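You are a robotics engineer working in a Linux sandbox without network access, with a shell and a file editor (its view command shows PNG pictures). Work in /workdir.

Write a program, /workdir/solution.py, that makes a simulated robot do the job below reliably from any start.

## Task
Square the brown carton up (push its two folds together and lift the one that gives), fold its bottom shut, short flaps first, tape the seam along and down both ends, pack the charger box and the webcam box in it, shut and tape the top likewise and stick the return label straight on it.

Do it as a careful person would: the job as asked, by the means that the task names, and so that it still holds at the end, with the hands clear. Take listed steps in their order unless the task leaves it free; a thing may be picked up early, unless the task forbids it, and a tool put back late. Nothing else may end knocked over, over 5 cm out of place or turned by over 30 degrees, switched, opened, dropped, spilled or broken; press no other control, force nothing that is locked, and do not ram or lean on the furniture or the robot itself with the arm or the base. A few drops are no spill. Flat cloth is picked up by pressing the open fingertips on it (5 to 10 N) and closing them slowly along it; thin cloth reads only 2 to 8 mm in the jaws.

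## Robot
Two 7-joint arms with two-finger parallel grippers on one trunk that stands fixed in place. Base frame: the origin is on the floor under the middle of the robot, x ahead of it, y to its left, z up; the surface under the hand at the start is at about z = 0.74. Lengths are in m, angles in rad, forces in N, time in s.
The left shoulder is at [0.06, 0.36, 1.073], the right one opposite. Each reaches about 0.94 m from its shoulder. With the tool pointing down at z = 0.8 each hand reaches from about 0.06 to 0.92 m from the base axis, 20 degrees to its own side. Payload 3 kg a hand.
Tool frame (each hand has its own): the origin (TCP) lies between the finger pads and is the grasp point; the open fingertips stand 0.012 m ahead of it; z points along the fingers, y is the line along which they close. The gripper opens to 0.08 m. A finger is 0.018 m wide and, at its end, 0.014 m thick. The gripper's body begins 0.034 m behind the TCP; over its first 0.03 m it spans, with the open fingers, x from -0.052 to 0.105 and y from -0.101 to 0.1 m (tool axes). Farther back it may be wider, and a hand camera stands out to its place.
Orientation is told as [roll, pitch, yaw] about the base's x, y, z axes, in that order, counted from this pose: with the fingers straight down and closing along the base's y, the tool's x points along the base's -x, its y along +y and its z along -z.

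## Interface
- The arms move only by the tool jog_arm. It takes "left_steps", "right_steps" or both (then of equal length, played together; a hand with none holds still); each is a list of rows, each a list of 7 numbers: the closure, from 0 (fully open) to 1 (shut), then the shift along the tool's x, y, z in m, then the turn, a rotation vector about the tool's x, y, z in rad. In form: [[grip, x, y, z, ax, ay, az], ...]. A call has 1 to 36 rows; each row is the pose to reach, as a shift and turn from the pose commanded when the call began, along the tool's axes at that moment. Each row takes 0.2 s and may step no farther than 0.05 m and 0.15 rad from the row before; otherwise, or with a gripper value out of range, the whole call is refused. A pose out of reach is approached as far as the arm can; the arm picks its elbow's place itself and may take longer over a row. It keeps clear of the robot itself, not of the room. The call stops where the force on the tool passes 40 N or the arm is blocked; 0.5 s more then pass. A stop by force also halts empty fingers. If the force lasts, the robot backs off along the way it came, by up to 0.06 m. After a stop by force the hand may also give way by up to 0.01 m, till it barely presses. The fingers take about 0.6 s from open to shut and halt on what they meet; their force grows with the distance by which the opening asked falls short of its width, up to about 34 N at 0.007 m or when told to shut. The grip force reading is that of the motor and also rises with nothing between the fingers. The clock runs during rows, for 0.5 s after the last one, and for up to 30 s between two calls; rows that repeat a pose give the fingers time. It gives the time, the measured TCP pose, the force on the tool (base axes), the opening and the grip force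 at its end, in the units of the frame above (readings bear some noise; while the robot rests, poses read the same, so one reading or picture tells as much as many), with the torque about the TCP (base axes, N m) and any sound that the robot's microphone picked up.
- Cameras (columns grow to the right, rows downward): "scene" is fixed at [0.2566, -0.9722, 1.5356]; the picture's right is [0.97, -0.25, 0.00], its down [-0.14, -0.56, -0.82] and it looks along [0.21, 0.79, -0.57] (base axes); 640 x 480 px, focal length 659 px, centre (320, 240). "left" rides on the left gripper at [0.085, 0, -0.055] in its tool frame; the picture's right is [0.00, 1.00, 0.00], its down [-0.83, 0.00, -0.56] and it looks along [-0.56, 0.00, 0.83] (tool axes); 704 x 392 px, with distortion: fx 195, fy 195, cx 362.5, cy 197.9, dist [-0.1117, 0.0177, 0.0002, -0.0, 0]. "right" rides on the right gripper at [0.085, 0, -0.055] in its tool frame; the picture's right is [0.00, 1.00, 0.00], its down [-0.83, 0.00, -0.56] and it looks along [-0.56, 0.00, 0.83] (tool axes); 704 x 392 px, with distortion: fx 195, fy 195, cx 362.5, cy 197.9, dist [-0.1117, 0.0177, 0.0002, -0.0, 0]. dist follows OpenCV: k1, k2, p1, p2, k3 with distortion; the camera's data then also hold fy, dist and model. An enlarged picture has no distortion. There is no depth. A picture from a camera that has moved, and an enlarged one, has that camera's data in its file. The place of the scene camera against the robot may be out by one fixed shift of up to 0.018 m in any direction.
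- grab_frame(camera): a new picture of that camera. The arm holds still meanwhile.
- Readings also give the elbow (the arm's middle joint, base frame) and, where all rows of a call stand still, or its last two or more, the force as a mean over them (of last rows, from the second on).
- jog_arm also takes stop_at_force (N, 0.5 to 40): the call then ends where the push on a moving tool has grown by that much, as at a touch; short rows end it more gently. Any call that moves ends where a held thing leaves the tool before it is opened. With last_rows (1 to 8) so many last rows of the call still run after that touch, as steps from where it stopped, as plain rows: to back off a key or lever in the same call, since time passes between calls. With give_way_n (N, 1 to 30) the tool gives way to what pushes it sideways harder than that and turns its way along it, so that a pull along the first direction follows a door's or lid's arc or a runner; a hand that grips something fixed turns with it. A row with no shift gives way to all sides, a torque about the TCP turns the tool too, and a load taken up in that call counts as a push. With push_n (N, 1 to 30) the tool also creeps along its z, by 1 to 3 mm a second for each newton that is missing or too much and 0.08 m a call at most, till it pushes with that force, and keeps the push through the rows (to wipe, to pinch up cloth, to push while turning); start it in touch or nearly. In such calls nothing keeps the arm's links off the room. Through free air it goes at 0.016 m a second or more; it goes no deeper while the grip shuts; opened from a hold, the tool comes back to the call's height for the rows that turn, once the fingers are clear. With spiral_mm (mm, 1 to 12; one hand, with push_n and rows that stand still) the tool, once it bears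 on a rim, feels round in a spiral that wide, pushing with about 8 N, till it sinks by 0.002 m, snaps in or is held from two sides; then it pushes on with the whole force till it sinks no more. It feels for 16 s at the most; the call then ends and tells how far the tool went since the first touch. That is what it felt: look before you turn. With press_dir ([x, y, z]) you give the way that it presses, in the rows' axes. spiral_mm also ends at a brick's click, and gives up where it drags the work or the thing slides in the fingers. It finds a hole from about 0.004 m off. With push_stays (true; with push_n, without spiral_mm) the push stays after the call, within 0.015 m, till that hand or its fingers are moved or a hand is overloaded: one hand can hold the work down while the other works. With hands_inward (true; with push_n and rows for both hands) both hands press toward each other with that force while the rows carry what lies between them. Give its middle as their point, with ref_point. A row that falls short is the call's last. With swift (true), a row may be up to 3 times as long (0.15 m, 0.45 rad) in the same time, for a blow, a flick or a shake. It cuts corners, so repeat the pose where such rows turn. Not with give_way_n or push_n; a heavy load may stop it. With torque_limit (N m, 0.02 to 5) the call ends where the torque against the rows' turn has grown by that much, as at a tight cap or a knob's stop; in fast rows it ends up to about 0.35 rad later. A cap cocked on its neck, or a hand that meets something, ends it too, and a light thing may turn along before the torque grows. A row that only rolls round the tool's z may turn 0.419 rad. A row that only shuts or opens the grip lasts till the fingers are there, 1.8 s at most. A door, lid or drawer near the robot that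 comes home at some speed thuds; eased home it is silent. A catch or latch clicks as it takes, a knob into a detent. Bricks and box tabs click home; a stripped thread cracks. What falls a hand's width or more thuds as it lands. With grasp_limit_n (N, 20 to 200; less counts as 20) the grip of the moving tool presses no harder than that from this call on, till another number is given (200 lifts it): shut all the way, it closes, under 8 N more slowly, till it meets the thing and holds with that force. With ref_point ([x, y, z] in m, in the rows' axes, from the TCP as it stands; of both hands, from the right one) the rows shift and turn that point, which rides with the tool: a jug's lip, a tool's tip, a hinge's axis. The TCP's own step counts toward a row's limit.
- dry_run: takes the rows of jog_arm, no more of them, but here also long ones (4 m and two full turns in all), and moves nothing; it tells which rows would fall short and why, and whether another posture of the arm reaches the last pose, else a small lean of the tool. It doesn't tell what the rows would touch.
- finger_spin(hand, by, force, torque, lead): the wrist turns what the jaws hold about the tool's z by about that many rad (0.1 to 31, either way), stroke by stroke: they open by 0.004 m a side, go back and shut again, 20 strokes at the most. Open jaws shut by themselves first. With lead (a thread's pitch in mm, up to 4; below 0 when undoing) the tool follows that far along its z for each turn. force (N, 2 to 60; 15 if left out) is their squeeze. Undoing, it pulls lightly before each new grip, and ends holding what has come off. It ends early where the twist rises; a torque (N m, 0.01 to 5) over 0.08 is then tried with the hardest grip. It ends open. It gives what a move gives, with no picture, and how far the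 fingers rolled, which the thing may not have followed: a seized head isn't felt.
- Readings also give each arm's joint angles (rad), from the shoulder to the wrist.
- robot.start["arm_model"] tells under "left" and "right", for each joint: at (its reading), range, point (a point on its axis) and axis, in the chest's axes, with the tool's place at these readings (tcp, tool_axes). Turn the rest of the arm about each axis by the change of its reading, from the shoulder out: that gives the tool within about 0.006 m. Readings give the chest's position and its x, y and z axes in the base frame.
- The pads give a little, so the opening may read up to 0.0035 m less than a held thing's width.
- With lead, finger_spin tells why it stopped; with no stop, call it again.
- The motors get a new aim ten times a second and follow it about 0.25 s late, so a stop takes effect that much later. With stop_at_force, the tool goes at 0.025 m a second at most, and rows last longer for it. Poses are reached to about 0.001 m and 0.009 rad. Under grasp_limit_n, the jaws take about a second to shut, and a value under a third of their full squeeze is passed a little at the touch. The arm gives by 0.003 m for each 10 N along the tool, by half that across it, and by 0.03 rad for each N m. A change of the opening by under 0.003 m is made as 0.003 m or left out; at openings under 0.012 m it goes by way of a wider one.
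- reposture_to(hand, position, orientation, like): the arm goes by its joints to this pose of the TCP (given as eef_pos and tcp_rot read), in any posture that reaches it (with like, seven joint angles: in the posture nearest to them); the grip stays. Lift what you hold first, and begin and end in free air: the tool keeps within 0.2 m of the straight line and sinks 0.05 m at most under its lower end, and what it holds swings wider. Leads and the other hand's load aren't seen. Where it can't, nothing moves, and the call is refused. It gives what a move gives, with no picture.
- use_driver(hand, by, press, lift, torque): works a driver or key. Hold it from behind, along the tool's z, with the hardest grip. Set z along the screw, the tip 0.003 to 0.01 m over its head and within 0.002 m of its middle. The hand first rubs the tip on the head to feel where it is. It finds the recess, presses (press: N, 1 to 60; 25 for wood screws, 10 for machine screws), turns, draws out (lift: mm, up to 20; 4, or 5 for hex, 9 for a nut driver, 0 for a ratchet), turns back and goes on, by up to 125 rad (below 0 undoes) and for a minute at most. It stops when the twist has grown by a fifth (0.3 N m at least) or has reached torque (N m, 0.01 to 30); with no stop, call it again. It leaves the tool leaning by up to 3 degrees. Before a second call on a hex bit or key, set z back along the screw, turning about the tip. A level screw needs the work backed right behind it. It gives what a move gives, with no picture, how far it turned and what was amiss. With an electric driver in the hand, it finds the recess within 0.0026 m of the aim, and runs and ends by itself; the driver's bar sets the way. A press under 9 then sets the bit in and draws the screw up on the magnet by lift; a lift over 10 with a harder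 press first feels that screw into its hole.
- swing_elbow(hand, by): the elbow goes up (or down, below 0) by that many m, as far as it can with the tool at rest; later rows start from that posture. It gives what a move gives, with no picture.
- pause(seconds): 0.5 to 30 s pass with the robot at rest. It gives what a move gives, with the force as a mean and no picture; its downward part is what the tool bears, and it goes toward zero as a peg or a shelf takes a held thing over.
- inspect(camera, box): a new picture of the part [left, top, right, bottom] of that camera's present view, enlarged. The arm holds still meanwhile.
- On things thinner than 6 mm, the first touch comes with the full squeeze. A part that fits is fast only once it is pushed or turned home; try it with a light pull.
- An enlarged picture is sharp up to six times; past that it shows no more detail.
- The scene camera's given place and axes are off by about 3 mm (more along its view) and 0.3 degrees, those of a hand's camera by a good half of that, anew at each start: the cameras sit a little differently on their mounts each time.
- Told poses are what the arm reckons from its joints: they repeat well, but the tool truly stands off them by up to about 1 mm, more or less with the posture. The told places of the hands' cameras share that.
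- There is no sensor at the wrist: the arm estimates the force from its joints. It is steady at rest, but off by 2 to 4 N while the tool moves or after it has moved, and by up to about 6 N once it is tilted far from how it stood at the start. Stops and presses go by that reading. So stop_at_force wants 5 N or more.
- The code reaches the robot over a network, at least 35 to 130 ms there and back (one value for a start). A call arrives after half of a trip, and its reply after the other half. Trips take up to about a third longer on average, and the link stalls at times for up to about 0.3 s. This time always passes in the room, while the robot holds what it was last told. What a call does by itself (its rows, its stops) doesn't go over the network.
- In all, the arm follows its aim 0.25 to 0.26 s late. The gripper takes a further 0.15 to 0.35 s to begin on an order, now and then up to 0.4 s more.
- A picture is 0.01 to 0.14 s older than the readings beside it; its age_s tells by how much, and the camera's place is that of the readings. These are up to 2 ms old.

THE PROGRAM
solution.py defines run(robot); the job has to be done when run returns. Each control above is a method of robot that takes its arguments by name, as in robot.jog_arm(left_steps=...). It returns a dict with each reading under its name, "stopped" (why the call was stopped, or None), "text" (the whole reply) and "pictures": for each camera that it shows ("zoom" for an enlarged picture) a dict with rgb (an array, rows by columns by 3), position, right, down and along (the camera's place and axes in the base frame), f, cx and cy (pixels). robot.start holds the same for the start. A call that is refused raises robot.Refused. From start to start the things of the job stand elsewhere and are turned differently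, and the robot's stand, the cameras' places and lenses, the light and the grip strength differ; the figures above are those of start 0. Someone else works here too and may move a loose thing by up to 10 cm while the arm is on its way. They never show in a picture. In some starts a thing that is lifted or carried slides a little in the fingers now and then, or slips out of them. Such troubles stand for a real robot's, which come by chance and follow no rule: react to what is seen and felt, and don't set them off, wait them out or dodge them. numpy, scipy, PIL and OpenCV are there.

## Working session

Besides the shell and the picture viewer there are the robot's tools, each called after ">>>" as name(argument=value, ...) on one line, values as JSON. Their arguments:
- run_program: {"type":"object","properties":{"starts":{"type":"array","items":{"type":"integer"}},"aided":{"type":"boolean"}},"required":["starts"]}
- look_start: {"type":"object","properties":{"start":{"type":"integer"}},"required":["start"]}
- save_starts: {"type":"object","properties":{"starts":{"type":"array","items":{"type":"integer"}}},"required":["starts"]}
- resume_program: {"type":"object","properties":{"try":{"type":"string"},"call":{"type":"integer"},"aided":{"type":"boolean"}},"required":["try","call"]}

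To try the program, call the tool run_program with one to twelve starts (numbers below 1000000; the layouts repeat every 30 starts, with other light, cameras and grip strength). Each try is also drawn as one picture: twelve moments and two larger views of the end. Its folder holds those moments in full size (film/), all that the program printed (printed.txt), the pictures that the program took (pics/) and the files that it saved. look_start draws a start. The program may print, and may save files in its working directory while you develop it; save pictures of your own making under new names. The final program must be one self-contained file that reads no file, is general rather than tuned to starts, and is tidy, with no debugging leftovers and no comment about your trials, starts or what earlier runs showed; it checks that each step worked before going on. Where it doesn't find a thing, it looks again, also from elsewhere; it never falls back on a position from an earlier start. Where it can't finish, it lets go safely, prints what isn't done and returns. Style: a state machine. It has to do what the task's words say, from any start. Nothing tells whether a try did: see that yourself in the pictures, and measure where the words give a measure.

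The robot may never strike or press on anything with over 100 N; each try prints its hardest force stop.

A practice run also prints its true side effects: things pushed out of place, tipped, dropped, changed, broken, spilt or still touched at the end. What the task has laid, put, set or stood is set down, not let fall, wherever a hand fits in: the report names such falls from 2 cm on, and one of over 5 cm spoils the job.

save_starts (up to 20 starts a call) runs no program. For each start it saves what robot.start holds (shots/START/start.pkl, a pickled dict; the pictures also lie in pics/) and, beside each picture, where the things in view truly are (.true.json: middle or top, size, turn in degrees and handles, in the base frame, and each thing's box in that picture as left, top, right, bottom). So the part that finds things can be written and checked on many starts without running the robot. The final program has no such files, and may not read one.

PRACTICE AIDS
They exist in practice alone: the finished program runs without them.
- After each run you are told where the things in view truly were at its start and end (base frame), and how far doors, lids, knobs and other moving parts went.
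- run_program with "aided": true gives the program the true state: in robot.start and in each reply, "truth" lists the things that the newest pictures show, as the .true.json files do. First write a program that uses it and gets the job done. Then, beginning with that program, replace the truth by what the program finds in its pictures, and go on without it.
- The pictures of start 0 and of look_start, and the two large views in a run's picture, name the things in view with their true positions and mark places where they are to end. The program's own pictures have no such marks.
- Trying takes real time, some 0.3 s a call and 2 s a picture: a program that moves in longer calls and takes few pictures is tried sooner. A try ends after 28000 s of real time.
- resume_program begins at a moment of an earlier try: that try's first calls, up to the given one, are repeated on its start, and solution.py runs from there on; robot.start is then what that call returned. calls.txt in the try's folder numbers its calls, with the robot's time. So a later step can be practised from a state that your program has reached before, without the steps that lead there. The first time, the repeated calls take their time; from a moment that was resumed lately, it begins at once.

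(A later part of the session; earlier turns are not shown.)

```bash
cd /workdir; wc -l src/*; ls runs | tail -20; cat dev/states.txt | head -40
```

```text
   126 src/a_geo.py
   127 src/b_arm.py
   131 src/c_plan.py
   292 src/d_moves.py
    91 src/e_rig.py
   321 src/f_see.py
   143 src/g_eyes.py
   111 src/g_stroke.py
   820 src/h_job.py
  2162 total
070_start85
071_start80
072_start80
073_start80
074_start82
075_start36
075_start79
075_start81
076_start300012
076_start300016
076_start300018
076_start300020
076_start300021
076_start300022
076_start300024
076_start300025
076_start300026
076_start300027
076_start300028
076_start300029
survey make_room move_gun_aside square check_square flatten stand_up check_standing carry fold_short fold_long take_gun bring_back check_grip tape put_gun_back check_tape turn_over check_upright spread free_box take_box stow_box check_box take_label stick_label check_label
```

```bash
cd /workdir; cat src/a_geo.py src/b_arm.py src/c_plan.py
```

```text
"""Erect, pack, tape and label a carton with two arms.

The job is a state machine (class Job). Each state looks at the things it needs, plans postures that
keep the arms clear of the room and of each other, acts, and checks the outcome before it hands on.

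Places on the table are frames with x pointing away from the robot, y to the left and z up from the
table top. The carton's length runs along the y of its frame.
"""
import itertools
import math
import re
from collections import Counter, namedtuple

import cv2
import numpy as np
from scipy.optimize import minimize
from scipy.spatial.transform import Rotation

X, Y, Z = np.eye(3)
DOWN = np.diag([-1.0, 1.0, -1.0])
HANDS = {'left': 1, 'right': -1}
TABLE_Z = 0.74
FINGERTIP = 0.012
HAND_CAMERA = np.array([0.085, 0, -0.055])

# Carton, between the creases
BOARD = 0.0035
LENGTH, WIDTH, FLAP = 0.22, 0.15, 0.076
LONG_WALL = 0.101
END, SIDE = LENGTH / 2 + BOARD, WIDTH / 2 + BOARD


# ---------------------------------------------------------------- geometry

def vec(*values):
    return np.array(values, float)


def unit(v):
    return v / np.linalg.norm(v)


def sind(degrees):
    return math.sin(math.radians(degrees))


def cosd(degrees):
    return math.cos(math.radians(degrees))


def rot(axis, degrees):
    return Rotation.from_rotvec(axis * math.radians(degrees)).as_matrix()


def axes(z, x):
    """Axes with the given z, and with x as near as can be to the given one."""
    z = unit(z)
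    x = unit(x - (x @ z) * z)
    return np.column_stack([x, np.cross(z, x), z])


def wrap(degrees, period=360):
    return (degrees + period / 2) % period - period / 2


class Pose(namedtuple('Pose', 'p R')):
    def __matmul__(self, other):
        if isinstance(other, Pose):
            return Pose(self.p + self.R @ other.p, self.R @ other.R)
        return other @ self.R.T + self.p

    def inverse(self):
        return Pose(-self.p @ self.R, self.R.T)

    def shifted(self, by):
        return Pose(self.p + by, self.R)

    def gap_to(self, other):
        """Distance and angle (rad) to another pose."""
        return np.linalg.norm(other.p - self.p), Rotation.from_matrix(self.R.T @ other.R).magnitude()

    def toward(self, other, share):
        turn = Rotation.from_matrix(self.R.T @ other.R).as_rotvec()
        return Pose(self.p + share * (other.p - self.p), self.R @ Rotation.from_rotvec(share * turn).as_matrix())

    @property
    def yaw(self):
        return math.degrees(math.atan2(self.R[1, 0], self.R[0, 0]))


def spot(x, y, yaw):
    """A place on the table."""
    return Pose(vec(x, y, TABLE_Z), rot(Z, yaw))


def with_tips_at(point, R):
    return Pose(point - FINGERTIP * R[:, 2], R)


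def placed(frame, step):
    """A step ({hand: pose}) told in a frame, as one in the base frame."""
    return {hand: frame @ pose for hand, pose in step.items()}


def subdivide(steps, stride, turn):
    """The steps after the first, with more put between so that none is longer than stride or turn."""
    fine = []
    for old, new in zip(steps, steps[1:]):
        gaps = [old[hand].gap_to(new[hand]) for hand in new]
        count = max(1, *(math.ceil(max(far / stride, angle / turn) - 1e-6) for far, angle in gaps))
        fine += [{hand: old[hand].toward(new[hand], k / count) for hand in new} for k in range(1, count + 1)]
    return fine


class Block(namedtuple('Block', 'pose half berth')):
    """A box that the arms keep clear of; berth is the distance that is comfortable for a hand."""

    @classmethod
    def on(cls, place, low, high, berth=0.03):
        low, high = vec(*low), vec(*high)
        return cls(Pose(place @ ((low + high) / 2), place.R), (high - low) / 2, berth)

    def clearance(self, centres, radii):
        out = np.abs((centres - self.pose.p) @ self.pose.R) - self.half
        return (np.linalg.norm(np.maximum(out, 0), axis=-1) + np.minimum(out.max(-1), 0) - radii).min(-1)


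# ---------------------------------------------------------------- arms

# Balls (x, y, z, radius) that cover the hand and the last links, in the tool frame
HAND_BALLS = np.array(
    [(0, y, z, 0.03) for y in (-0.075, -0.038, 0, 0.038, 0.075) for z in (-0.064, -0.082)]
    + [(-0.036, 0, -0.07, 0.02), (-0.055, 0, -0.125, 0.028), (*HAND_CAMERA, 0.022), (0.05, 0, -0.085, 0.014),
       (0, -0.075, -0.128, 0.03)]
    + [(0, 0, z, 0.05) for z in (-0.13, -0.17, -0.21)] + [(0, 0, -0.26, 0.058)])
UPPER_ARM, LINKS, WRIST_ON, HAND = slice(0, 6), slice(7, 16), slice(13, None), slice(16, None)


def hand_balls(width):
    fingers = [(0, side * (width / 2 + out), z, radius) for side in (-1, 1)
               for out, z, radius in ((0.006, 0.002, 0.0105), (0.012, -0.013, 0.012), (0.02, -0.028, 0.014))]
    return np.vstack([HAND_BALLS, fingers])


def twists(tool, points, directions):
    """How each joint moves and turns the tool; a turn counts as the way that it makes at 0.3 m."""
    return np.concatenate([np.cross(directions, tool[..., None, :] - points), 0.3 * directions], -1)


class Arm:
    """Kinematics of one arm. Joint angles come in arrays of any number of postures."""

    def __init__(self, hand, start):
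        model, chest = start['arm_model'][hand], vec(*start['chest position'])
        left, _, right = np.linalg.svd(np.transpose(model['tool_axes']))
        self.hand = hand
        self.at = vec(*model['at'])
        self.low, self.high = np.transpose(model['range'])
        self.points = chest + model['point']
        self.axes = np.array([unit(vec(*axis)) for axis in model['axis']])
        self.tool = Pose(chest + model['tcp'], left @ right)
        self.skew = np.array([np.cross(axis, -np.eye(3)) for axis in self.axes])
        self.plate_side = -HANDS[hand] * np.sign(self.axes[5] @ Y)

    def forward(self, q):
        """Tool position and axes, and a point and the axis of each joint."""
        shape = q.shape[:-1]
        R, shift = np.broadcast_to(np.eye(3), shape + (3, 3)), np.zeros(shape + (3,))
        points, directions = np.empty(shape + (7, 3)), np.empty(shape + (7, 3))
        for i, skew in enumerate(self.skew):
            points[..., i, :], directions[..., i, :] = R @ self.points[i] + shift, R @ self.axes[i]
            angle = (q[..., i] - self.at[i])[..., None, None]
            R = R @ (np.eye(3) + np.sin(angle) * skew + (1 - np.cos(angle)) * (skew @ skew))
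            shift = points[..., i, :] - R @ self.points[i]
        return R @ self.tool.p + shift, R @ self.tool.R, points, directions

    def pose(self, q):
        return Pose(*self.forward(q)[:2])

    def solve(self, q, pose, rounds):
        """Moves postures to a pose by the least joint motion, as the arm itself does. Also gives what is left."""
        for _ in range(rounds):
            p, R, points, directions = self.forward(q)
            turn = pose.R @ R.swapaxes(1, 2)
            turn = np.stack([turn[:, i, j] - turn[:, j, i] for i, j in ((2, 1), (0, 2), (1, 0))], 1) / 2
            error = np.hstack([pose.p - p, 0.3 * turn])
            jacobian = twists(p, points, directions)
            weights = np.linalg.solve(jacobian.swapaxes(1, 2) @ jacobian + 1e-5 * np.eye(6), error[..., None])
            change = (jacobian @ weights)[..., 0]
            change /= np.maximum(1, np.abs(change).max(1, keepdims=True) / 0.5)
            q = np.clip(q + change, self.low, self.high)
        return q, np.linalg.norm(error, axis=1) + np.linalg.norm(R - pose.R, axis=(1, 2)) / 50

    def postures(self, pose, count=80):
        """A spread of postures that reach a pose, the elbow above the table and on the arm's own side."""
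        seeds = np.random.default_rng(0).uniform([-1.5, -1, -1.3, 1, -2, 0.3, self.low[6]],
                                                 [1.5, 1, 1.3, 2.7, 2, 2.5, self.high[6]], (count, 7))
        q, miss = self.solve(seeds, pose, 25)
        elbow = self.forward(q)[2][:, 3]
        q = q[(miss < 1e-3) & (self.slack(q) > 0.03) & (elbow[:, 2] > 0.95) & (elbow[:, 1] * HANDS[self.hand] > 0)]
        distinct = []
        for posture in q:
            if all(np.abs(posture - other).max() > 0.15 for other in distinct):
                distinct.append(posture)
        return np.array(distinct).reshape(-1, 7)

    def follow(self, q, poses):
        """Joint paths (posture, pose, joint) through the poses, for those of the postures that get through."""
        paths = q[:, None][:, :0]
        for pose in poses:
            if len(q):
                new, miss = self.solve(q, pose, 3)
                through = (miss < 2e-3) & (np.abs(new - q).max(1) < 0.6)
                q = new[through]
                paths = np.concatenate([paths[through], q[:, None]], 1)
        return paths

    def slack(self, q):
        """Distance (rad) from the nearest joint limit."""
        return np.minimum(q - self.low, self.high - q).min(-1)

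    def agility(self, q):
        """How far a radian of joint motion takes the tool in the direction that is hardest for the arm."""
        p, _, points, directions = self.forward(q)
        jacobian = twists(p, points, directions)
        return np.sqrt(np.abs(np.linalg.eigvalsh(jacobian.swapaxes(-1, -2) @ jacobian)[..., 0]))

    def balls(self, q, tool_balls):
        """Centres and radii of balls that cover the arm; those of the hand come last."""
        p, R, points, directions = self.forward(q)
        shoulder, elbow, wrist = (points[..., i, :] for i in (0, 3, 4))
        upper, hinge, fore, plate = (directions[..., i, :] for i in (2, 3, 4, 5))
        upper = upper * np.sign((upper * (elbow - shoulder)).sum(-1, keepdims=True))
        fore = fore * np.sign((fore * (wrist - elbow)).sum(-1, keepdims=True))
        plate = plate * self.plate_side
        links = ([(shoulder - d * Z, 0.075) for d in (0.1, 0.2)]
                 + [(shoulder + d * directions[..., 1, :], 0.068) for d in (-0.06, 0.06)]
                 + [(shoulder + d * upper, 0.063) for d in (0.1, 0.17, 0.25)]
                 + [(elbow + d * hinge, 0.064) for d in (-0.055, 0.055)]
                 + [(wrist - d * fore, 0.06) for d in (0.36, 0.29, 0.22)]
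                 + [(wrist - 0.15 * fore + 0.04 * plate, 0.05), (wrist - 0.08 * fore + 0.075 * plate, 0.045),
                    (wrist + 0.075 * plate, 0.058), (wrist - 0.005 * plate, 0.06)])
        hand = p[..., None, :] + tool_balls[:, :3] @ R.swapaxes(-1, -2)
        centres = np.concatenate([np.stack([centre for centre, _ in links], -2), hand], -2)
        return centres, np.concatenate([[radius for _, radius in links], tool_balls[:, 3]])


def ball_gap(one, other):
    """Least distance between two sets of balls, for each moment."""
    (a, radii_a), (b, radii_b) = one, other
    squares = (a * a).sum(-1)[..., :, None] + (b * b).sum(-1)[..., None, :] - 2 * a @ b.swapaxes(-1, -2)
    return (np.sqrt(np.maximum(squares, 0)) - radii_a[:, None] - radii_b).min((-1, -2))


# ---------------------------------------------------------------- planning

Plan = namedtuple('Plan', 'merit postures why')
Scene = namedtuple('Scene', 'avoided touched')
MAST = Block.on(spot(0, 0, 0), (-0.03, -0.03, 0.2), (0.03, 0.03, 0.65))


class Planner:
    """Rates paths by how far they keep the arms from joint limits, obstacles and each other.

    A merit of 0 means touching; it nears 1 as all margins grow. A scene names the blocks that are avoided
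    altogether, and those that the hands may touch and only the links have to stay clear of.
    """

    def __init__(self, start):
        self.arms = {hand: Arm(hand, start) for hand in HANDS}
        self.tool_balls = dict.fromkeys(HANDS, hand_balls(0.08))
        self.random = np.random.default_rng(0)
        self.parked = {hand: arm.solve(vec(0, -0.6, 0, 2.4, 0, 1.2, 0)[None],
                                       Pose(vec(0.4, 0.47 * HANDS[hand], 1.17), DOWN), 20)[0][0]
                       for hand, arm in self.arms.items()}

    def balls(self, hand, q):
        return self.arms[hand].balls(q, self.tool_balls[hand])

    @staticmethod
    def margins(balls, scene):
        """Clearances by name, in units of what counts as comfortable."""
        def part(which):
            return balls[0][..., which, :], balls[1][which]
        margins = {'own arm': ball_gap(part(UPPER_ARM), part(WRIST_ON)) / 0.04}
        for name, block in scene.avoided.items():
            margins[name] = np.minimum(block.clearance(*part(LINKS)) / 0.04, block.clearance(*part(HAND)) / block.berth)
        for name, block in scene.touched.items():
            margins[name] = block.clearance(*part(LINKS)) / 0.04
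        return margins

    def choices(self, hand, poses, scene, posture):
        """The better ways for one arm to follow the poses, as (merit, cost, start posture, balls, tightest margin)."""
        arm = self.arms[hand]
        paths = arm.follow(arm.postures(poses[0]), poses)
        if not len(paths):
            return []
        centres, radii = self.balls(hand, paths)
        margins = {**self.margins((centres, radii), scene), 'joint limit': arm.slack(paths) / 0.25,
                   'singularity': (arm.agility(paths) - 0.01) / 0.04}
        margins = {name: margin.min(1) for name, margin in margins.items()}
        merits = np.tanh(np.min(list(margins.values()), 0))
        costs = 0.03 * np.abs(paths[..., [2, 4]]).mean((1, 2)) + 0.01 * np.abs(paths[:, 0] - posture).max(1)
        return [(merits[i], costs[i], paths[i, 0], (centres[i], radii),
                 f'{hand} {min(margins, key=lambda name: margins[name][i])}') for i in np.argsort(costs - merits)[:10]]

    def hand_merit(self, hand, poses, scene):
        """How clear the hand itself keeps of the blocks, whatever the posture, and of which it is least clear."""
        balls = self.tool_balls[hand]
        centres = np.array([pose @ balls[:, :3] for pose in poses])
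        merits = [(math.tanh(block.clearance(centres, balls[:, 3]).min() / block.berth), f'{hand} {name}')
                  for name, block in scene.avoided.items()]
        return min(merits, default=(1.0, hand))

    def rate(self, steps, scene, postures, least=0.0):
        """The best start postures for the steps. An arm that takes no part stays in the given posture.

        No postures are sought where the merit cannot reach `least`.
        """
        fine = steps[:1] + subdivide(steps, 0.04, 0.17)
        merit, why = min(self.hand_merit(hand, [step[hand] for step in fine], scene) for hand in steps[0])
        if merit < least:
            return Plan(min(merit, -0.01), None, why)
        choices = {}
        for hand in HANDS:
            if hand in steps[0]:
                choices[hand] = self.choices(hand, [step[hand] for step in fine], scene, postures[hand])
            else:
                choices[hand] = [(1.0, 0.0, postures[hand], self.balls(hand, postures[hand]), '')]
            if not choices[hand]:
                return Plan(-1.0, None, f'{hand} reach')
            merit, why = max((choice[0], choice[4]) for choice in choices[hand])
            if merit < least:
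                return Plan(min(merit, -0.01), None, why)
        best = Plan(-2.0, None, '')
        for left, right in itertools.product(*choices.values()):
            if min(left[0], right[0]) > best.merit:
                apart = math.tanh(ball_gap(left[3], right[3]).min() / 0.03)
                merit, why = min((left[0], left[4]), (right[0], right[4]), (apart, 'other arm'))
                merit = min(merit, 0.8 * merit + 0.1 * (left[0] + right[0])) - abs(merit) * (left[1] + right[1])
                best = max(best, Plan(merit, {'left': left[2], 'right': right[2]}, why), key=lambda plan: plan.merit)
        return best

    def leg(self, hand, goal, scene, postures):
        """A way by the joints for one arm: its merit and the postures to pass."""
        arm, start = self.arms[hand], postures[hand]
        other = next(self.balls(name, postures[name]) for name in HANDS if name != hand)
        shares = np.linspace(0, 1, 24)[:, None]
        vias = ((start + goal) / 2)[None]
        for spread in (0.3, 0.6, None):
            paths = np.concatenate([start + (vias[:, None] - start) * shares,
                                    vias[:, None] + (goal - vias[:, None]) * shares], 1)
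            balls = self.balls(hand, paths)
            mast = 0.25 + np.maximum(MAST.clearance(*balls) / 0.06 + 0.3, 0)
            ease = np.tanh(np.min([*self.margins(balls, scene).values(), ball_gap(balls, other) / 0.04, mast], 0))
            lengths = np.linalg.norm(np.diff(paths, axis=1), axis=2).sum(1)
            best = np.argmax(ease.min(1) + 0.3 * ease.mean(1) - 0.03 * lengths)
            ends = min(ease[best, 0], ease[best, -1], 0.8)
            if spread is None or ease[best].min() > ends - 0.05:
                merit = ease[best].min() if ends < 0 else min(1.0, (ease[best].min() + 0.05) / (ends + 0.05))
                return merit, [vias[best], goal]
            middles = np.repeat([vias[best], (start + goal) / 2, self.parked[hand]], 25, 0)
            drawn = np.clip(middles + self.random.normal(0, spread, middles.shape), arm.low + 0.1, arm.high - 0.1)
            vias = np.vstack([vias[best], drawn])

    def route(self, goals, scene, postures):
        """Legs (hand, postures to pass) that bring both arms to their goals, one arm at a time, and their merit."""
        moving = [(hand, goal) for hand, goal in goals.items() if np.abs(goal - postures[hand]).max() > 0.01]
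        orders = [moving, moving[::-1]][:len(moving)]
        orders += [[(hand, self.parked[hand]), *(move for move in moving if move[0] != hand), (hand, goals[hand])]
                   for hand in HANDS]
        orders += [[*self.parked.items(), *goals.items()]]
        best = (-2.0, [])
        for order in orders if moving else [[]]:
            merit, legs, now = 1.0, [], dict(postures)
            for hand, goal in order:
                if merit > best[0]:
                    ease, passing = self.leg(hand, goal, scene, now)
                    merit, now[hand] = min(merit, ease), goal
                    legs.append((hand, passing))
            best = max(best, (merit, legs), key=lambda way: way[0])
            if best[0] > 0.8:
                break
        return best
```

```bash
cd /workdir; cat src/d_moves.py src/e_rig.py
```

```text
# ---------------------------------------------------------------- hand poses and strokes

def both(make):
    """A step for both hands from a function of the side (left 1, right -1)."""
    return {hand: make(side) for hand, side in HANDS.items()}


def raised(step, by):
    return {hand: pose.shifted(by * Z) for hand, pose in step.items()}


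def leaning(toward, degrees):
    """Tool axes with the camera on the given side, the fingers pointing down and that far toward it."""
    return axes(sind(degrees) * toward - cosd(degrees) * Z, toward)


def on_flat(height):
    """Fingertips on top of the flat carton."""
    return both(lambda side: with_tips_at(vec(0, side * 0.11, height), leaning(Y, 0)))


def on_folds(angle, tilt=0.0, slide=0.0, gap=0.0):
    """Fingertips on the two folds of the flat carton, as its walls open to an angle.

    The lower long wall may tilt up, and its crease on the table may slide toward the right hand.
    """
    crease = vec(0, (WIDTH - LENGTH) / 2 - slide, BOARD)
    rise = angle - tilt
    ease = 0.004 * np.clip((angle - 6) / 20, 0, 1) + BOARD * sind(min(angle, 90))
    sink = 0.005 * min(angle / 4, 1) - BOARD * (1 - cosd(rise))
    left, right = rot(X, -max(0, rise - 50)), rot(X, max(0, tilt - 18))
    out, up = 0.009 + gap + ease, 0.014 - BOARD
    left_fold, right_fold = LENGTH * vec(0, cosd(tilt), sind(tilt)), WIDTH * vec(0, -cosd(rise), sind(rise))
    return {'left': Pose(crease + left_fold + left @ vec(0, out, up), left @ leaning(Y, 0)),
            'right': Pose(crease + right_fold + right @ vec(0, -out, up) - sink * Z, right @ leaning(Y, 0))}


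def opening(angles, gap):
    """Opens the tube past square, so that it springs back to square."""
    tilts, slides = np.interp(angles, (12, 50, 85, 130), (0, 17, 30, 35)), np.interp(angles, (50, 110), (0, 0.085))
    return [on_folds(*stage, gap) for stage in zip(angles, tilts, slides)]


def letting_down(gap):
    return [on_folds(angle, np.interp(angle, (88, 96, 106, 130), (8, 10.5, 14, 35)), 0.085, gap)
            for angle in (126, 122, 118, 114, 110, 106, 101, 96, 92, 88)]


def squaring():
    """The outline of the whole stroke."""
    return [raised(on_folds(0, gap=0.011), 0.17), on_folds(0, gap=0.005), *opening((25, 50, 70, 85, 110, 130), 0)]


def flattening(angle):
    """The right hand presses on the upper wall of the lying carton, and follows it down from that angle."""
    way = [(angle, 0.15), (angle, 0.03), *((share * angle, 0.006) for share in (1, 0.75, 0.5, 0.25, 0)), (0, 0.15)]
    return [{'right': with_tips_at(vec(0, -WIDTH * cosd(angle), WIDTH * sind(angle) + up), leaning(Y, 0))}
            for angle, up in way]


def clamp(height, roll, tilt, gap, forward=0.0):
    """Fingertips against both end walls. Roll turns them about the carton's length, tilt about their own line."""
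    def pose(side):
        R = axes(-side * Y, cosd(roll) * Z + sind(roll) * X) @ rot(Y, -tilt)
        return with_tips_at(vec(forward, side * (END + gap + 0.008 * abs(sind(tilt))), height), R)
    return both(pose)


class Turnover(namedtuple('Turnover', 'heights rolls tilts forward tops')):
    """A turn of the carton about its length between the two hands, which lean in from above at both ends of it.

    Heights are those of the fingertips at the start, on the way and at the end, tops those of the carton before and
    after; forward is how far the fingertips end up beyond its middle.
    """

    def taking(self, gap):
        return clamp(self.heights[0], self.rolls[0], self.tilts[0], gap)

    def leaving(self, gap):
        return clamp(self.heights[2], self.rolls[1], self.tilts[1], gap, self.forward)

    def way(self, start, end, gap):
        """From the start place to just over the end place, in the base frame."""
        lifted = raised(self.taking(gap), self.heights[1] - self.heights[0])
        steps = [placed(start.toward(end, share), lifted) for share in np.linspace(0, 1, 4)]
        for share in np.linspace(0, 1, 13)[1:]:
            tilt = np.interp(share, (0, 1), self.tilts)
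            steps.append(placed(end, clamp(self.heights[1], np.interp(share, (0, 1), self.rolls), tilt, gap,
                                           share * self.forward)))
        return steps + [placed(end, raised(self.leaving(gap), 0.012))]

    def outline(self, start, end):
        return [placed(start, raised(self.taking(0.04), self.tops[0] + 0.06 - self.heights[0])),
                placed(start, self.taking(0.02)), *self.way(start, end, 0),
                placed(end, self.leaving(0)), placed(end, self.leaving(0.02)),
                placed(end, raised(self.leaving(0.04), self.tops[1] + 0.04 - self.heights[2]))]


TUBE = LONG_WALL + 2 * FLAP
FLAT = (TUBE / 2, (LENGTH + WIDTH) / 2, 0.013)
BOTTOM_UP, UPRIGHT = 0.177, 0.1055
BOTTOM, LID = 0.179, 0.105
STANDING_UP = [Turnover((0.108, 0.18, TUBE / 2), (roll, roll + 90), tilts, 0.031, (WIDTH + 2 * BOARD, TUBE))
               for roll, tilts in ((-20, (45, 20)), (-45, (40, 28)), (-70, (20, 26)), (-120, (-20, 26)))]
TURNING_OVER = [Turnover((0.105, 0.16, 0.0755), (roll, roll + turn), (tilt, -45), 0.0, (0.18, 0.18))
                for roll, turn, tilt in ((15, -180, 40), (30, -180, 45), (-15, 180, 40), (0, -180, 50))]


def shifting(top):
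    """Ways to move the shut carton without turning it over."""
    return [Turnover((top - 0.035, top - 0.02, top - 0.035), (roll, roll), (tilt, tilt), 0.0, (top, top))
            for roll, tilt in ((0, 45), (30, 45), (-30, 45), (180, -50), (150, -50), (210, -50))]


def on_short_flaps(height):
    """Jaws round the two upright short flaps."""
    return both(lambda side: Pose(vec(-0.04 * side, side * (END - BOARD / 2), height), DOWN))


def carrying(crease, start, end):
    """Takes the carton by its short flaps from one place to another, in the base frame."""
    grip = on_short_flaps(crease - BOARD + FLAP - 0.014)
    return [placed(start, raised(grip, 0.12)), placed(start, grip),
            *(placed(start.toward(end, share), raised(grip, 0.008)) for share in np.linspace(0, 1, 5)),
            placed(end, grip), placed(end, raised(grip, 0.07))]


def astride_ends(inside, height, lean):
    """Open hands astride the end walls, the inner fingertip that far inside; the right one may lean away."""
    def pose(side):
        R = rot(X, -5 * side) @ rot(Y, lean * (side < 0)) @ rot(Z, -15 * side) @ DOWN
        tip = vec(-0.0005 * lean * (side < 0), side * (LENGTH / 2 - inside), height)
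        return with_tips_at(tip + 0.047 * side * R[:, 1], R)
    return both(pose)


def short_fold(crease, lean):
    """Folds the short flaps well past level, so that they spring back to level."""
    way = ((-0.035, 0.17), (-0.035, 0.055), (0.01, 0.055), (0.03, 0.045), (0.033, 0.02), (0.033, 0), (0.03, -0.015),
           (0.024, -0.033), (0.03, 0.01), (0.03, 0.06), (-0.03, 0.14))
    return [astride_ends(inside, crease - BOARD + up, lean) for inside, up in way]


def beside_sides(out, height, lean, near, face):
    """Shut hands leaning in over the long sides, hand `near` nearer the robot.

    The point (out, height) is the fingertips' inner edge for face 1, their outer edge for face -1.
    """
    def pose(side):
        way = X * (-1 if side == HANDS[near] else 1)
        R = leaning(way, -lean)
        return with_tips_at(out * way + height * Z + 0.008 * face * R[:, 0], R)
    return both(pose)


def long_fold(crease, spread, near):
    """Folds the long flaps down level, from upright or from spread out."""
    way = [(0.15, 0.16), (0.15, 0.04), (0.13, 0.04), (0.11, 0.048)] if spread else [(0.11, 0.17), (0.11, 0.06)]
    for angle in (-15, 0, 10, 20, 30, 45, 60, 75, 90):
        reach = np.interp(angle, (0, 90), (0.058, 0.04))
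        way.append((WIDTH / 2 - reach * sind(angle) + BOARD * cosd(angle), reach * cosd(angle) + BOARD * sind(angle)))
    return [beside_sides(out, crease + up, 30, near, 1) for out, up in way + [(0.05, 0.03), (0.08, 0.09), (0.1, 0.14)]]


def spreading(near):
    """Bends the long flaps outward, out of the way of the hand that packs."""
    arc = [(0.072 + 0.06 * sind(angle), 0.062 * cosd(angle)) for angle in (0, 10, 20, 30, 45, 60, 75, 90, 60, 30)]
    way = [(0.062, 0.17), (0.062, 0.062), *arc, (0.1, 0.13)]
    return [beside_sides(out, UPRIGHT + up, 22, near, -1) for out, up in way]


def on_seam(along, height, lean):
    """Fingertips astride the seam."""
    return with_tips_at(vec(0, along, height), leaning(-Y, lean))


# The tape gun's frame: origin under the middle of the handle, x toward the nose, z up as it lies on its side
ROLLER, ROLL = vec(0.233, -0.034, 0.029), vec(0.13, 0.024)
GUN_GRIP = Pose(vec(0.049, 0, ROLLER[2]), leaning(-X, -15))
TAIL, FAR_LEAN = 0.042, 77


def gun_balls(grip):
    """Balls that cover the gun, in the frame of the hand that has that grip on it."""
    roll = [(*ROLL + 0.028 * vec(cosd(angle), sind(angle)), 0.032) for angle in range(0, 360, 60)]
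    return np.array([(*grip.inverse() @ vec(x, y, ROLLER[2]), radius)
                     for x, y, radius in [(-0.05, 0, 0.018), (0.21, -0.025, 0.03), *roll]])


def rolling(along, height, lean):
    """The gun with its roller on the seam's plane and its handle leaning the way it goes (-y)."""
    R = axes(X, sind(lean) * Y - cosd(lean) * Z)
    return Pose(vec(0, along, height) - R @ ROLLER, R)


def showing_gun(top, along, lean):
    """The left camera looks at the edge of the gun in the right hand, and then down on the carton."""
    gun, R = rolling(along, top + 0.08, lean), leaning(Y, lean - 60)
    left = Pose(gun @ vec(0.13, 0.24, ROLLER[2]) - R @ HAND_CAMERA, R)
    return [{'left': pose, 'right': gun @ GUN_GRIP} for pose in (left, Pose(vec(0, 0.05, top + 0.22), leaning(Y, 0)))]


def holding(top):
    """Where the left hand holds the flaps while the tape is started, where it waits, and where it holds at the end."""
    first = with_tips_at(vec(0, -0.032, top), rot(Y, -3) @ leaning(-Y, 1))
    return first, on_seam(0.03, top + 0.06, 0).shifted(-0.19 * X), on_seam(0.075, top, 10)


def taping(top, grip=GUN_GRIP):
    """The outline of the stroke with the gun."""
    first, aside, last = holding(top)
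    way = ((0.15, 0.1, 0, aside), (0.15, 0.1, 0, first.shifted(0.07 * Z)),
           (0.14, -TAIL, 3, first), (0.12, -TAIL, 3, first), (0.12, 0.02, 3, first), (0.1, 0.02, -10, first),
           (0.063, 0.01, -10, first), (0.063, 0.01, -10, aside), (0, 0.01, 10, aside), (-0.09, 0.008, 40, aside),
           (-0.09, 0.008, 40, last), (-0.134, -0.01, 50, last), (-0.13, -0.01, FAR_LEAN, last),
           (-0.12, -TAIL, FAR_LEAN, last), (-0.12, -TAIL, 40, last), (-0.16, -TAIL, 40, last), (-0.18, 0.1, 30, last))
    return [{'left': left, 'right': rolling(along, top + up, lean) @ grip} for along, up, lean, left in way]


def over_ends(top, turn):
    """Where the cameras see the seam and both end walls."""
    return both(lambda side: Pose(vec(0, side * 0.17, top + 0.11), rot(Z, turn * (side < 0)) @ leaning(side * Y, -10)))


def taking_gun(grip=GUN_GRIP):
    return [{'right': grip.shifted(vec(x, 0, z))} for x, z in ((0.07, 0.14), (0.012, 0.05), (0, 0))]


LABEL_HALF, LABEL_HEIGHT, LABEL_PINCH = vec(0.057, 0.038), 0.075, 0.013


def pitched(ahead, degrees, side):
    """Tool axes with the fingers pointing ahead and that far down, one finger over the other."""
    return axes(cosd(degrees) * ahead - sind(degrees) * Z, side * np.cross(Z, ahead))


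def peeling(side):
    """Pinches the end of the label that sticks out of the feeder, and peels the label off."""
    pinch = with_tips_at(vec(LABEL_PINCH - LABEL_HALF[0], 0, LABEL_HEIGHT + 0.007), pitched(X, 32, side))
    way = ((-0.07, 0.08), (-0.04, 0), (0, 0), (-0.005, 0.01), (-0.02, 0.03), (-0.06, 0.08), (-0.09, 0.16))
    return [{'left': pinch.shifted(vec(x, 0, z))} for x, z in way]


def laying(across, side):
    """Lets the label's far end down on the lid, and from there the rest of it."""
    way = ((0, 0.145, 45), (0, 0.09, 45), (0.01, 0.075, 45), (0.021, 0.062, 46), (0.03, 0.046, 48), (0.035, 0.03, 50),
           (0.036, 0.021, 52))
    return [with_tips_at(vec(across, along, LID + up), pitched(-Y, pitch, side)) for along, up, pitch in way]


def dabbing(across, along, up, lean):
    """Shut fingertips on the lid."""
    R = leaning(-Y, -lean)
    return with_tips_at(vec(across, along, LID + up + 0.008 * sind(abs(lean))), R)


def labelling(across, side):
    """The left hand lays the label, the right one holds it down, and the left one draws its fingers off it."""
    lay = laying(across, side)
    waiting, holding_down = dabbing(across, -0.11, 0.12, 28), dabbing(across, -0.035, -0.002, 28)
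    return ([{'left': pose, 'right': waiting} for pose in lay]
            + [{'left': lay[-1], 'right': holding_down.shifted(up * Z)} for up in (0.03, 0)]
            + [{'left': lay[-1].shifted(vec(0, y, z)), 'right': holding_down} for y, z in ((0.03, 0.012), (0.13, 0.1))])


def smoothing(across, along):
    """One dab on the label."""
    return [{'right': dabbing(across, along, up, 5)} for up in (0.009, 0.009, 0.009, -0.0015, -0.0015, 0.009, 0.009)]


class Parcel(namedtuple('Parcel', 'kind shaded size leans offset rest')):
    """A box to pack: its colour on the table and in the carton's shade, its size, how the hand leans as it takes and
    leaves it, how far off its middle it is taken, and how high the TCP is once the box rests in the carton."""

    def packing(self, place, turn, carton, facing):
        """From over the box to its place in the carton, in the base frame."""
        toward = rot(Z, turn) @ X
        take = place @ Pose(-self.offset * toward + (self.size[2] - 0.001) * Z, leaning(toward, self.leans[0]))
        leave = carton @ Pose(vec(-0.011 * facing, 0, self.rest), leaning(facing * X, self.leans[1]))
        over = [Pose(vec(*pose.p[:2], TABLE_Z + 0.26), pose.R) for pose in (take, leave)]
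        return [{'left': pose} for pose in (take.shifted(0.17 * Z), take, *over, leave)]

    def drawing(self, start, end, turn):
        """Fingertips on top of the box draw it over the table, in the base frame."""
        way = (start, 0.16), (start, 0.015), (start, -0.002), (end, -0.002), (end, 0.1)
        return [{'left': place @ with_tips_at((self.size[2] + up) * Z, leaning(rot(Z, turn) @ X, 0))}
                for place, up in way]


PARCELS = {'charger box': Parcel('white', 'grey', (0.125, 0.054, 0.036), (25.5, 10), 0.018, 0.0585),
           'webcam box': Parcel('teal', 'teal', (0.095, 0.05, 0.04), (10, 10), 0.011, 0.08)}

# ---------------------------------------------------------------- the robot

class Trouble(Exception):
    """A step did not work out."""


class Rig:
    """The robot with its newest readings and the poses it was last told; moves are given in the base frame."""

    def __init__(self, robot):
        self.robot = robot
        self.readings = dict(robot.start)
        self.aim = {hand: self.pose(hand) for hand in HANDS}
        self.closure = dict.fromkeys(HANDS, 0.0)
        self.sounds = []

    def call(self, control, **arguments):
        reply = getattr(self.robot, control)(**arguments)
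        self.readings.update(reply)
        self.sounds += re.findall(r'\w+', str(reply.get('heard') or ''))
        return reply

    def pose(self, hand):
        turn = Rotation.from_euler('xyz', self.readings[hand + '_tcp_rot']).as_matrix()
        return Pose(vec(*self.readings[hand + '_eef_pos']), turn @ DOWN)

    def force(self, hand):
        return vec(*self.readings[hand + '_wrist_force'])

    def width(self, hand):
        return self.readings[hand + '_width']

    @property
    def postures(self):
        return {hand: vec(*self.readings[hand + '_joint angles']) for hand in HANDS}

    def move(self, steps, stride=0.03, turn=0.12, closure=None, **options):
        """Takes the hands through the steps ({hand: pose}, one or a list). Gives why it was stopped, if it was."""
        steps = [steps] if isinstance(steps, dict) else list(steps)
        if closure is not None:
            self.closure.update(dict.fromkeys(steps[0], closure))
        fine = subdivide([self.aim, *steps], stride, turn)
        while fine:
            count = next((i for i, step in enumerate(fine[:36])
                          if any(self.aim[hand].gap_to(pose)[1] > 1.3 for hand, pose in step.items())), 36)
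            batch, fine = fine[:count], fine[count:]
            rows = {hand + '_steps': [self.row(hand, step[hand]) for step in batch] for hand in batch[0]}
            try:
                stopped = self.call('jog_arm', **rows, **options)['stopped']
            except self.robot.Refused as refusal:
                return str(refusal)
            self.aim.update(batch[-1])
            if not stopped and any(pose.gap_to(self.pose(hand))[0] > 0.02 for hand, pose in batch[-1].items()):
                stopped = 'a hand fell short of its aim'
            if stopped:
                self.aim = {hand: self.pose(hand) for hand in HANDS}
                return stopped
        return None

    def row(self, hand, pose):
        change = self.aim[hand].inverse() @ pose
        return [self.closure[hand], *change.p.tolist(), *Rotation.from_matrix(change.R).as_rotvec().tolist()]

    def go(self, steps, **options):
        """A move that is not meant to be stopped."""
        stopped = self.move(steps, **options)
        if stopped:
            raise Trouble(f'a move was stopped: {stopped}')

    def grip(self, closure, *hands):
        self.go([{hand: self.aim[hand] for hand in hands}] * 3, closure=closure)

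    def wait(self, seconds):
        self.call('pause', seconds=seconds)

    def repose(self, hand, pose, like):
        """Goes by the joints to a pose, in the posture nearest to the given one. Tells whether the robot took it on."""
        try:
            stopped = self.call('reposture_to', hand=hand, position=pose.p.tolist(), like=like.tolist(),
                                orientation=Rotation.from_matrix(pose.R @ DOWN).as_euler('xyz').tolist())['stopped']
        except self.robot.Refused:
            return False
        self.aim[hand] = pose
        if stopped:
            self.aim = {hand: self.pose(hand) for hand in HANDS}
            raise Trouble(f'a change of posture was stopped: {stopped}')
        return True

    def picture(self, camera):
        return self.call('grab_frame', camera=camera)['pictures'][camera]
```

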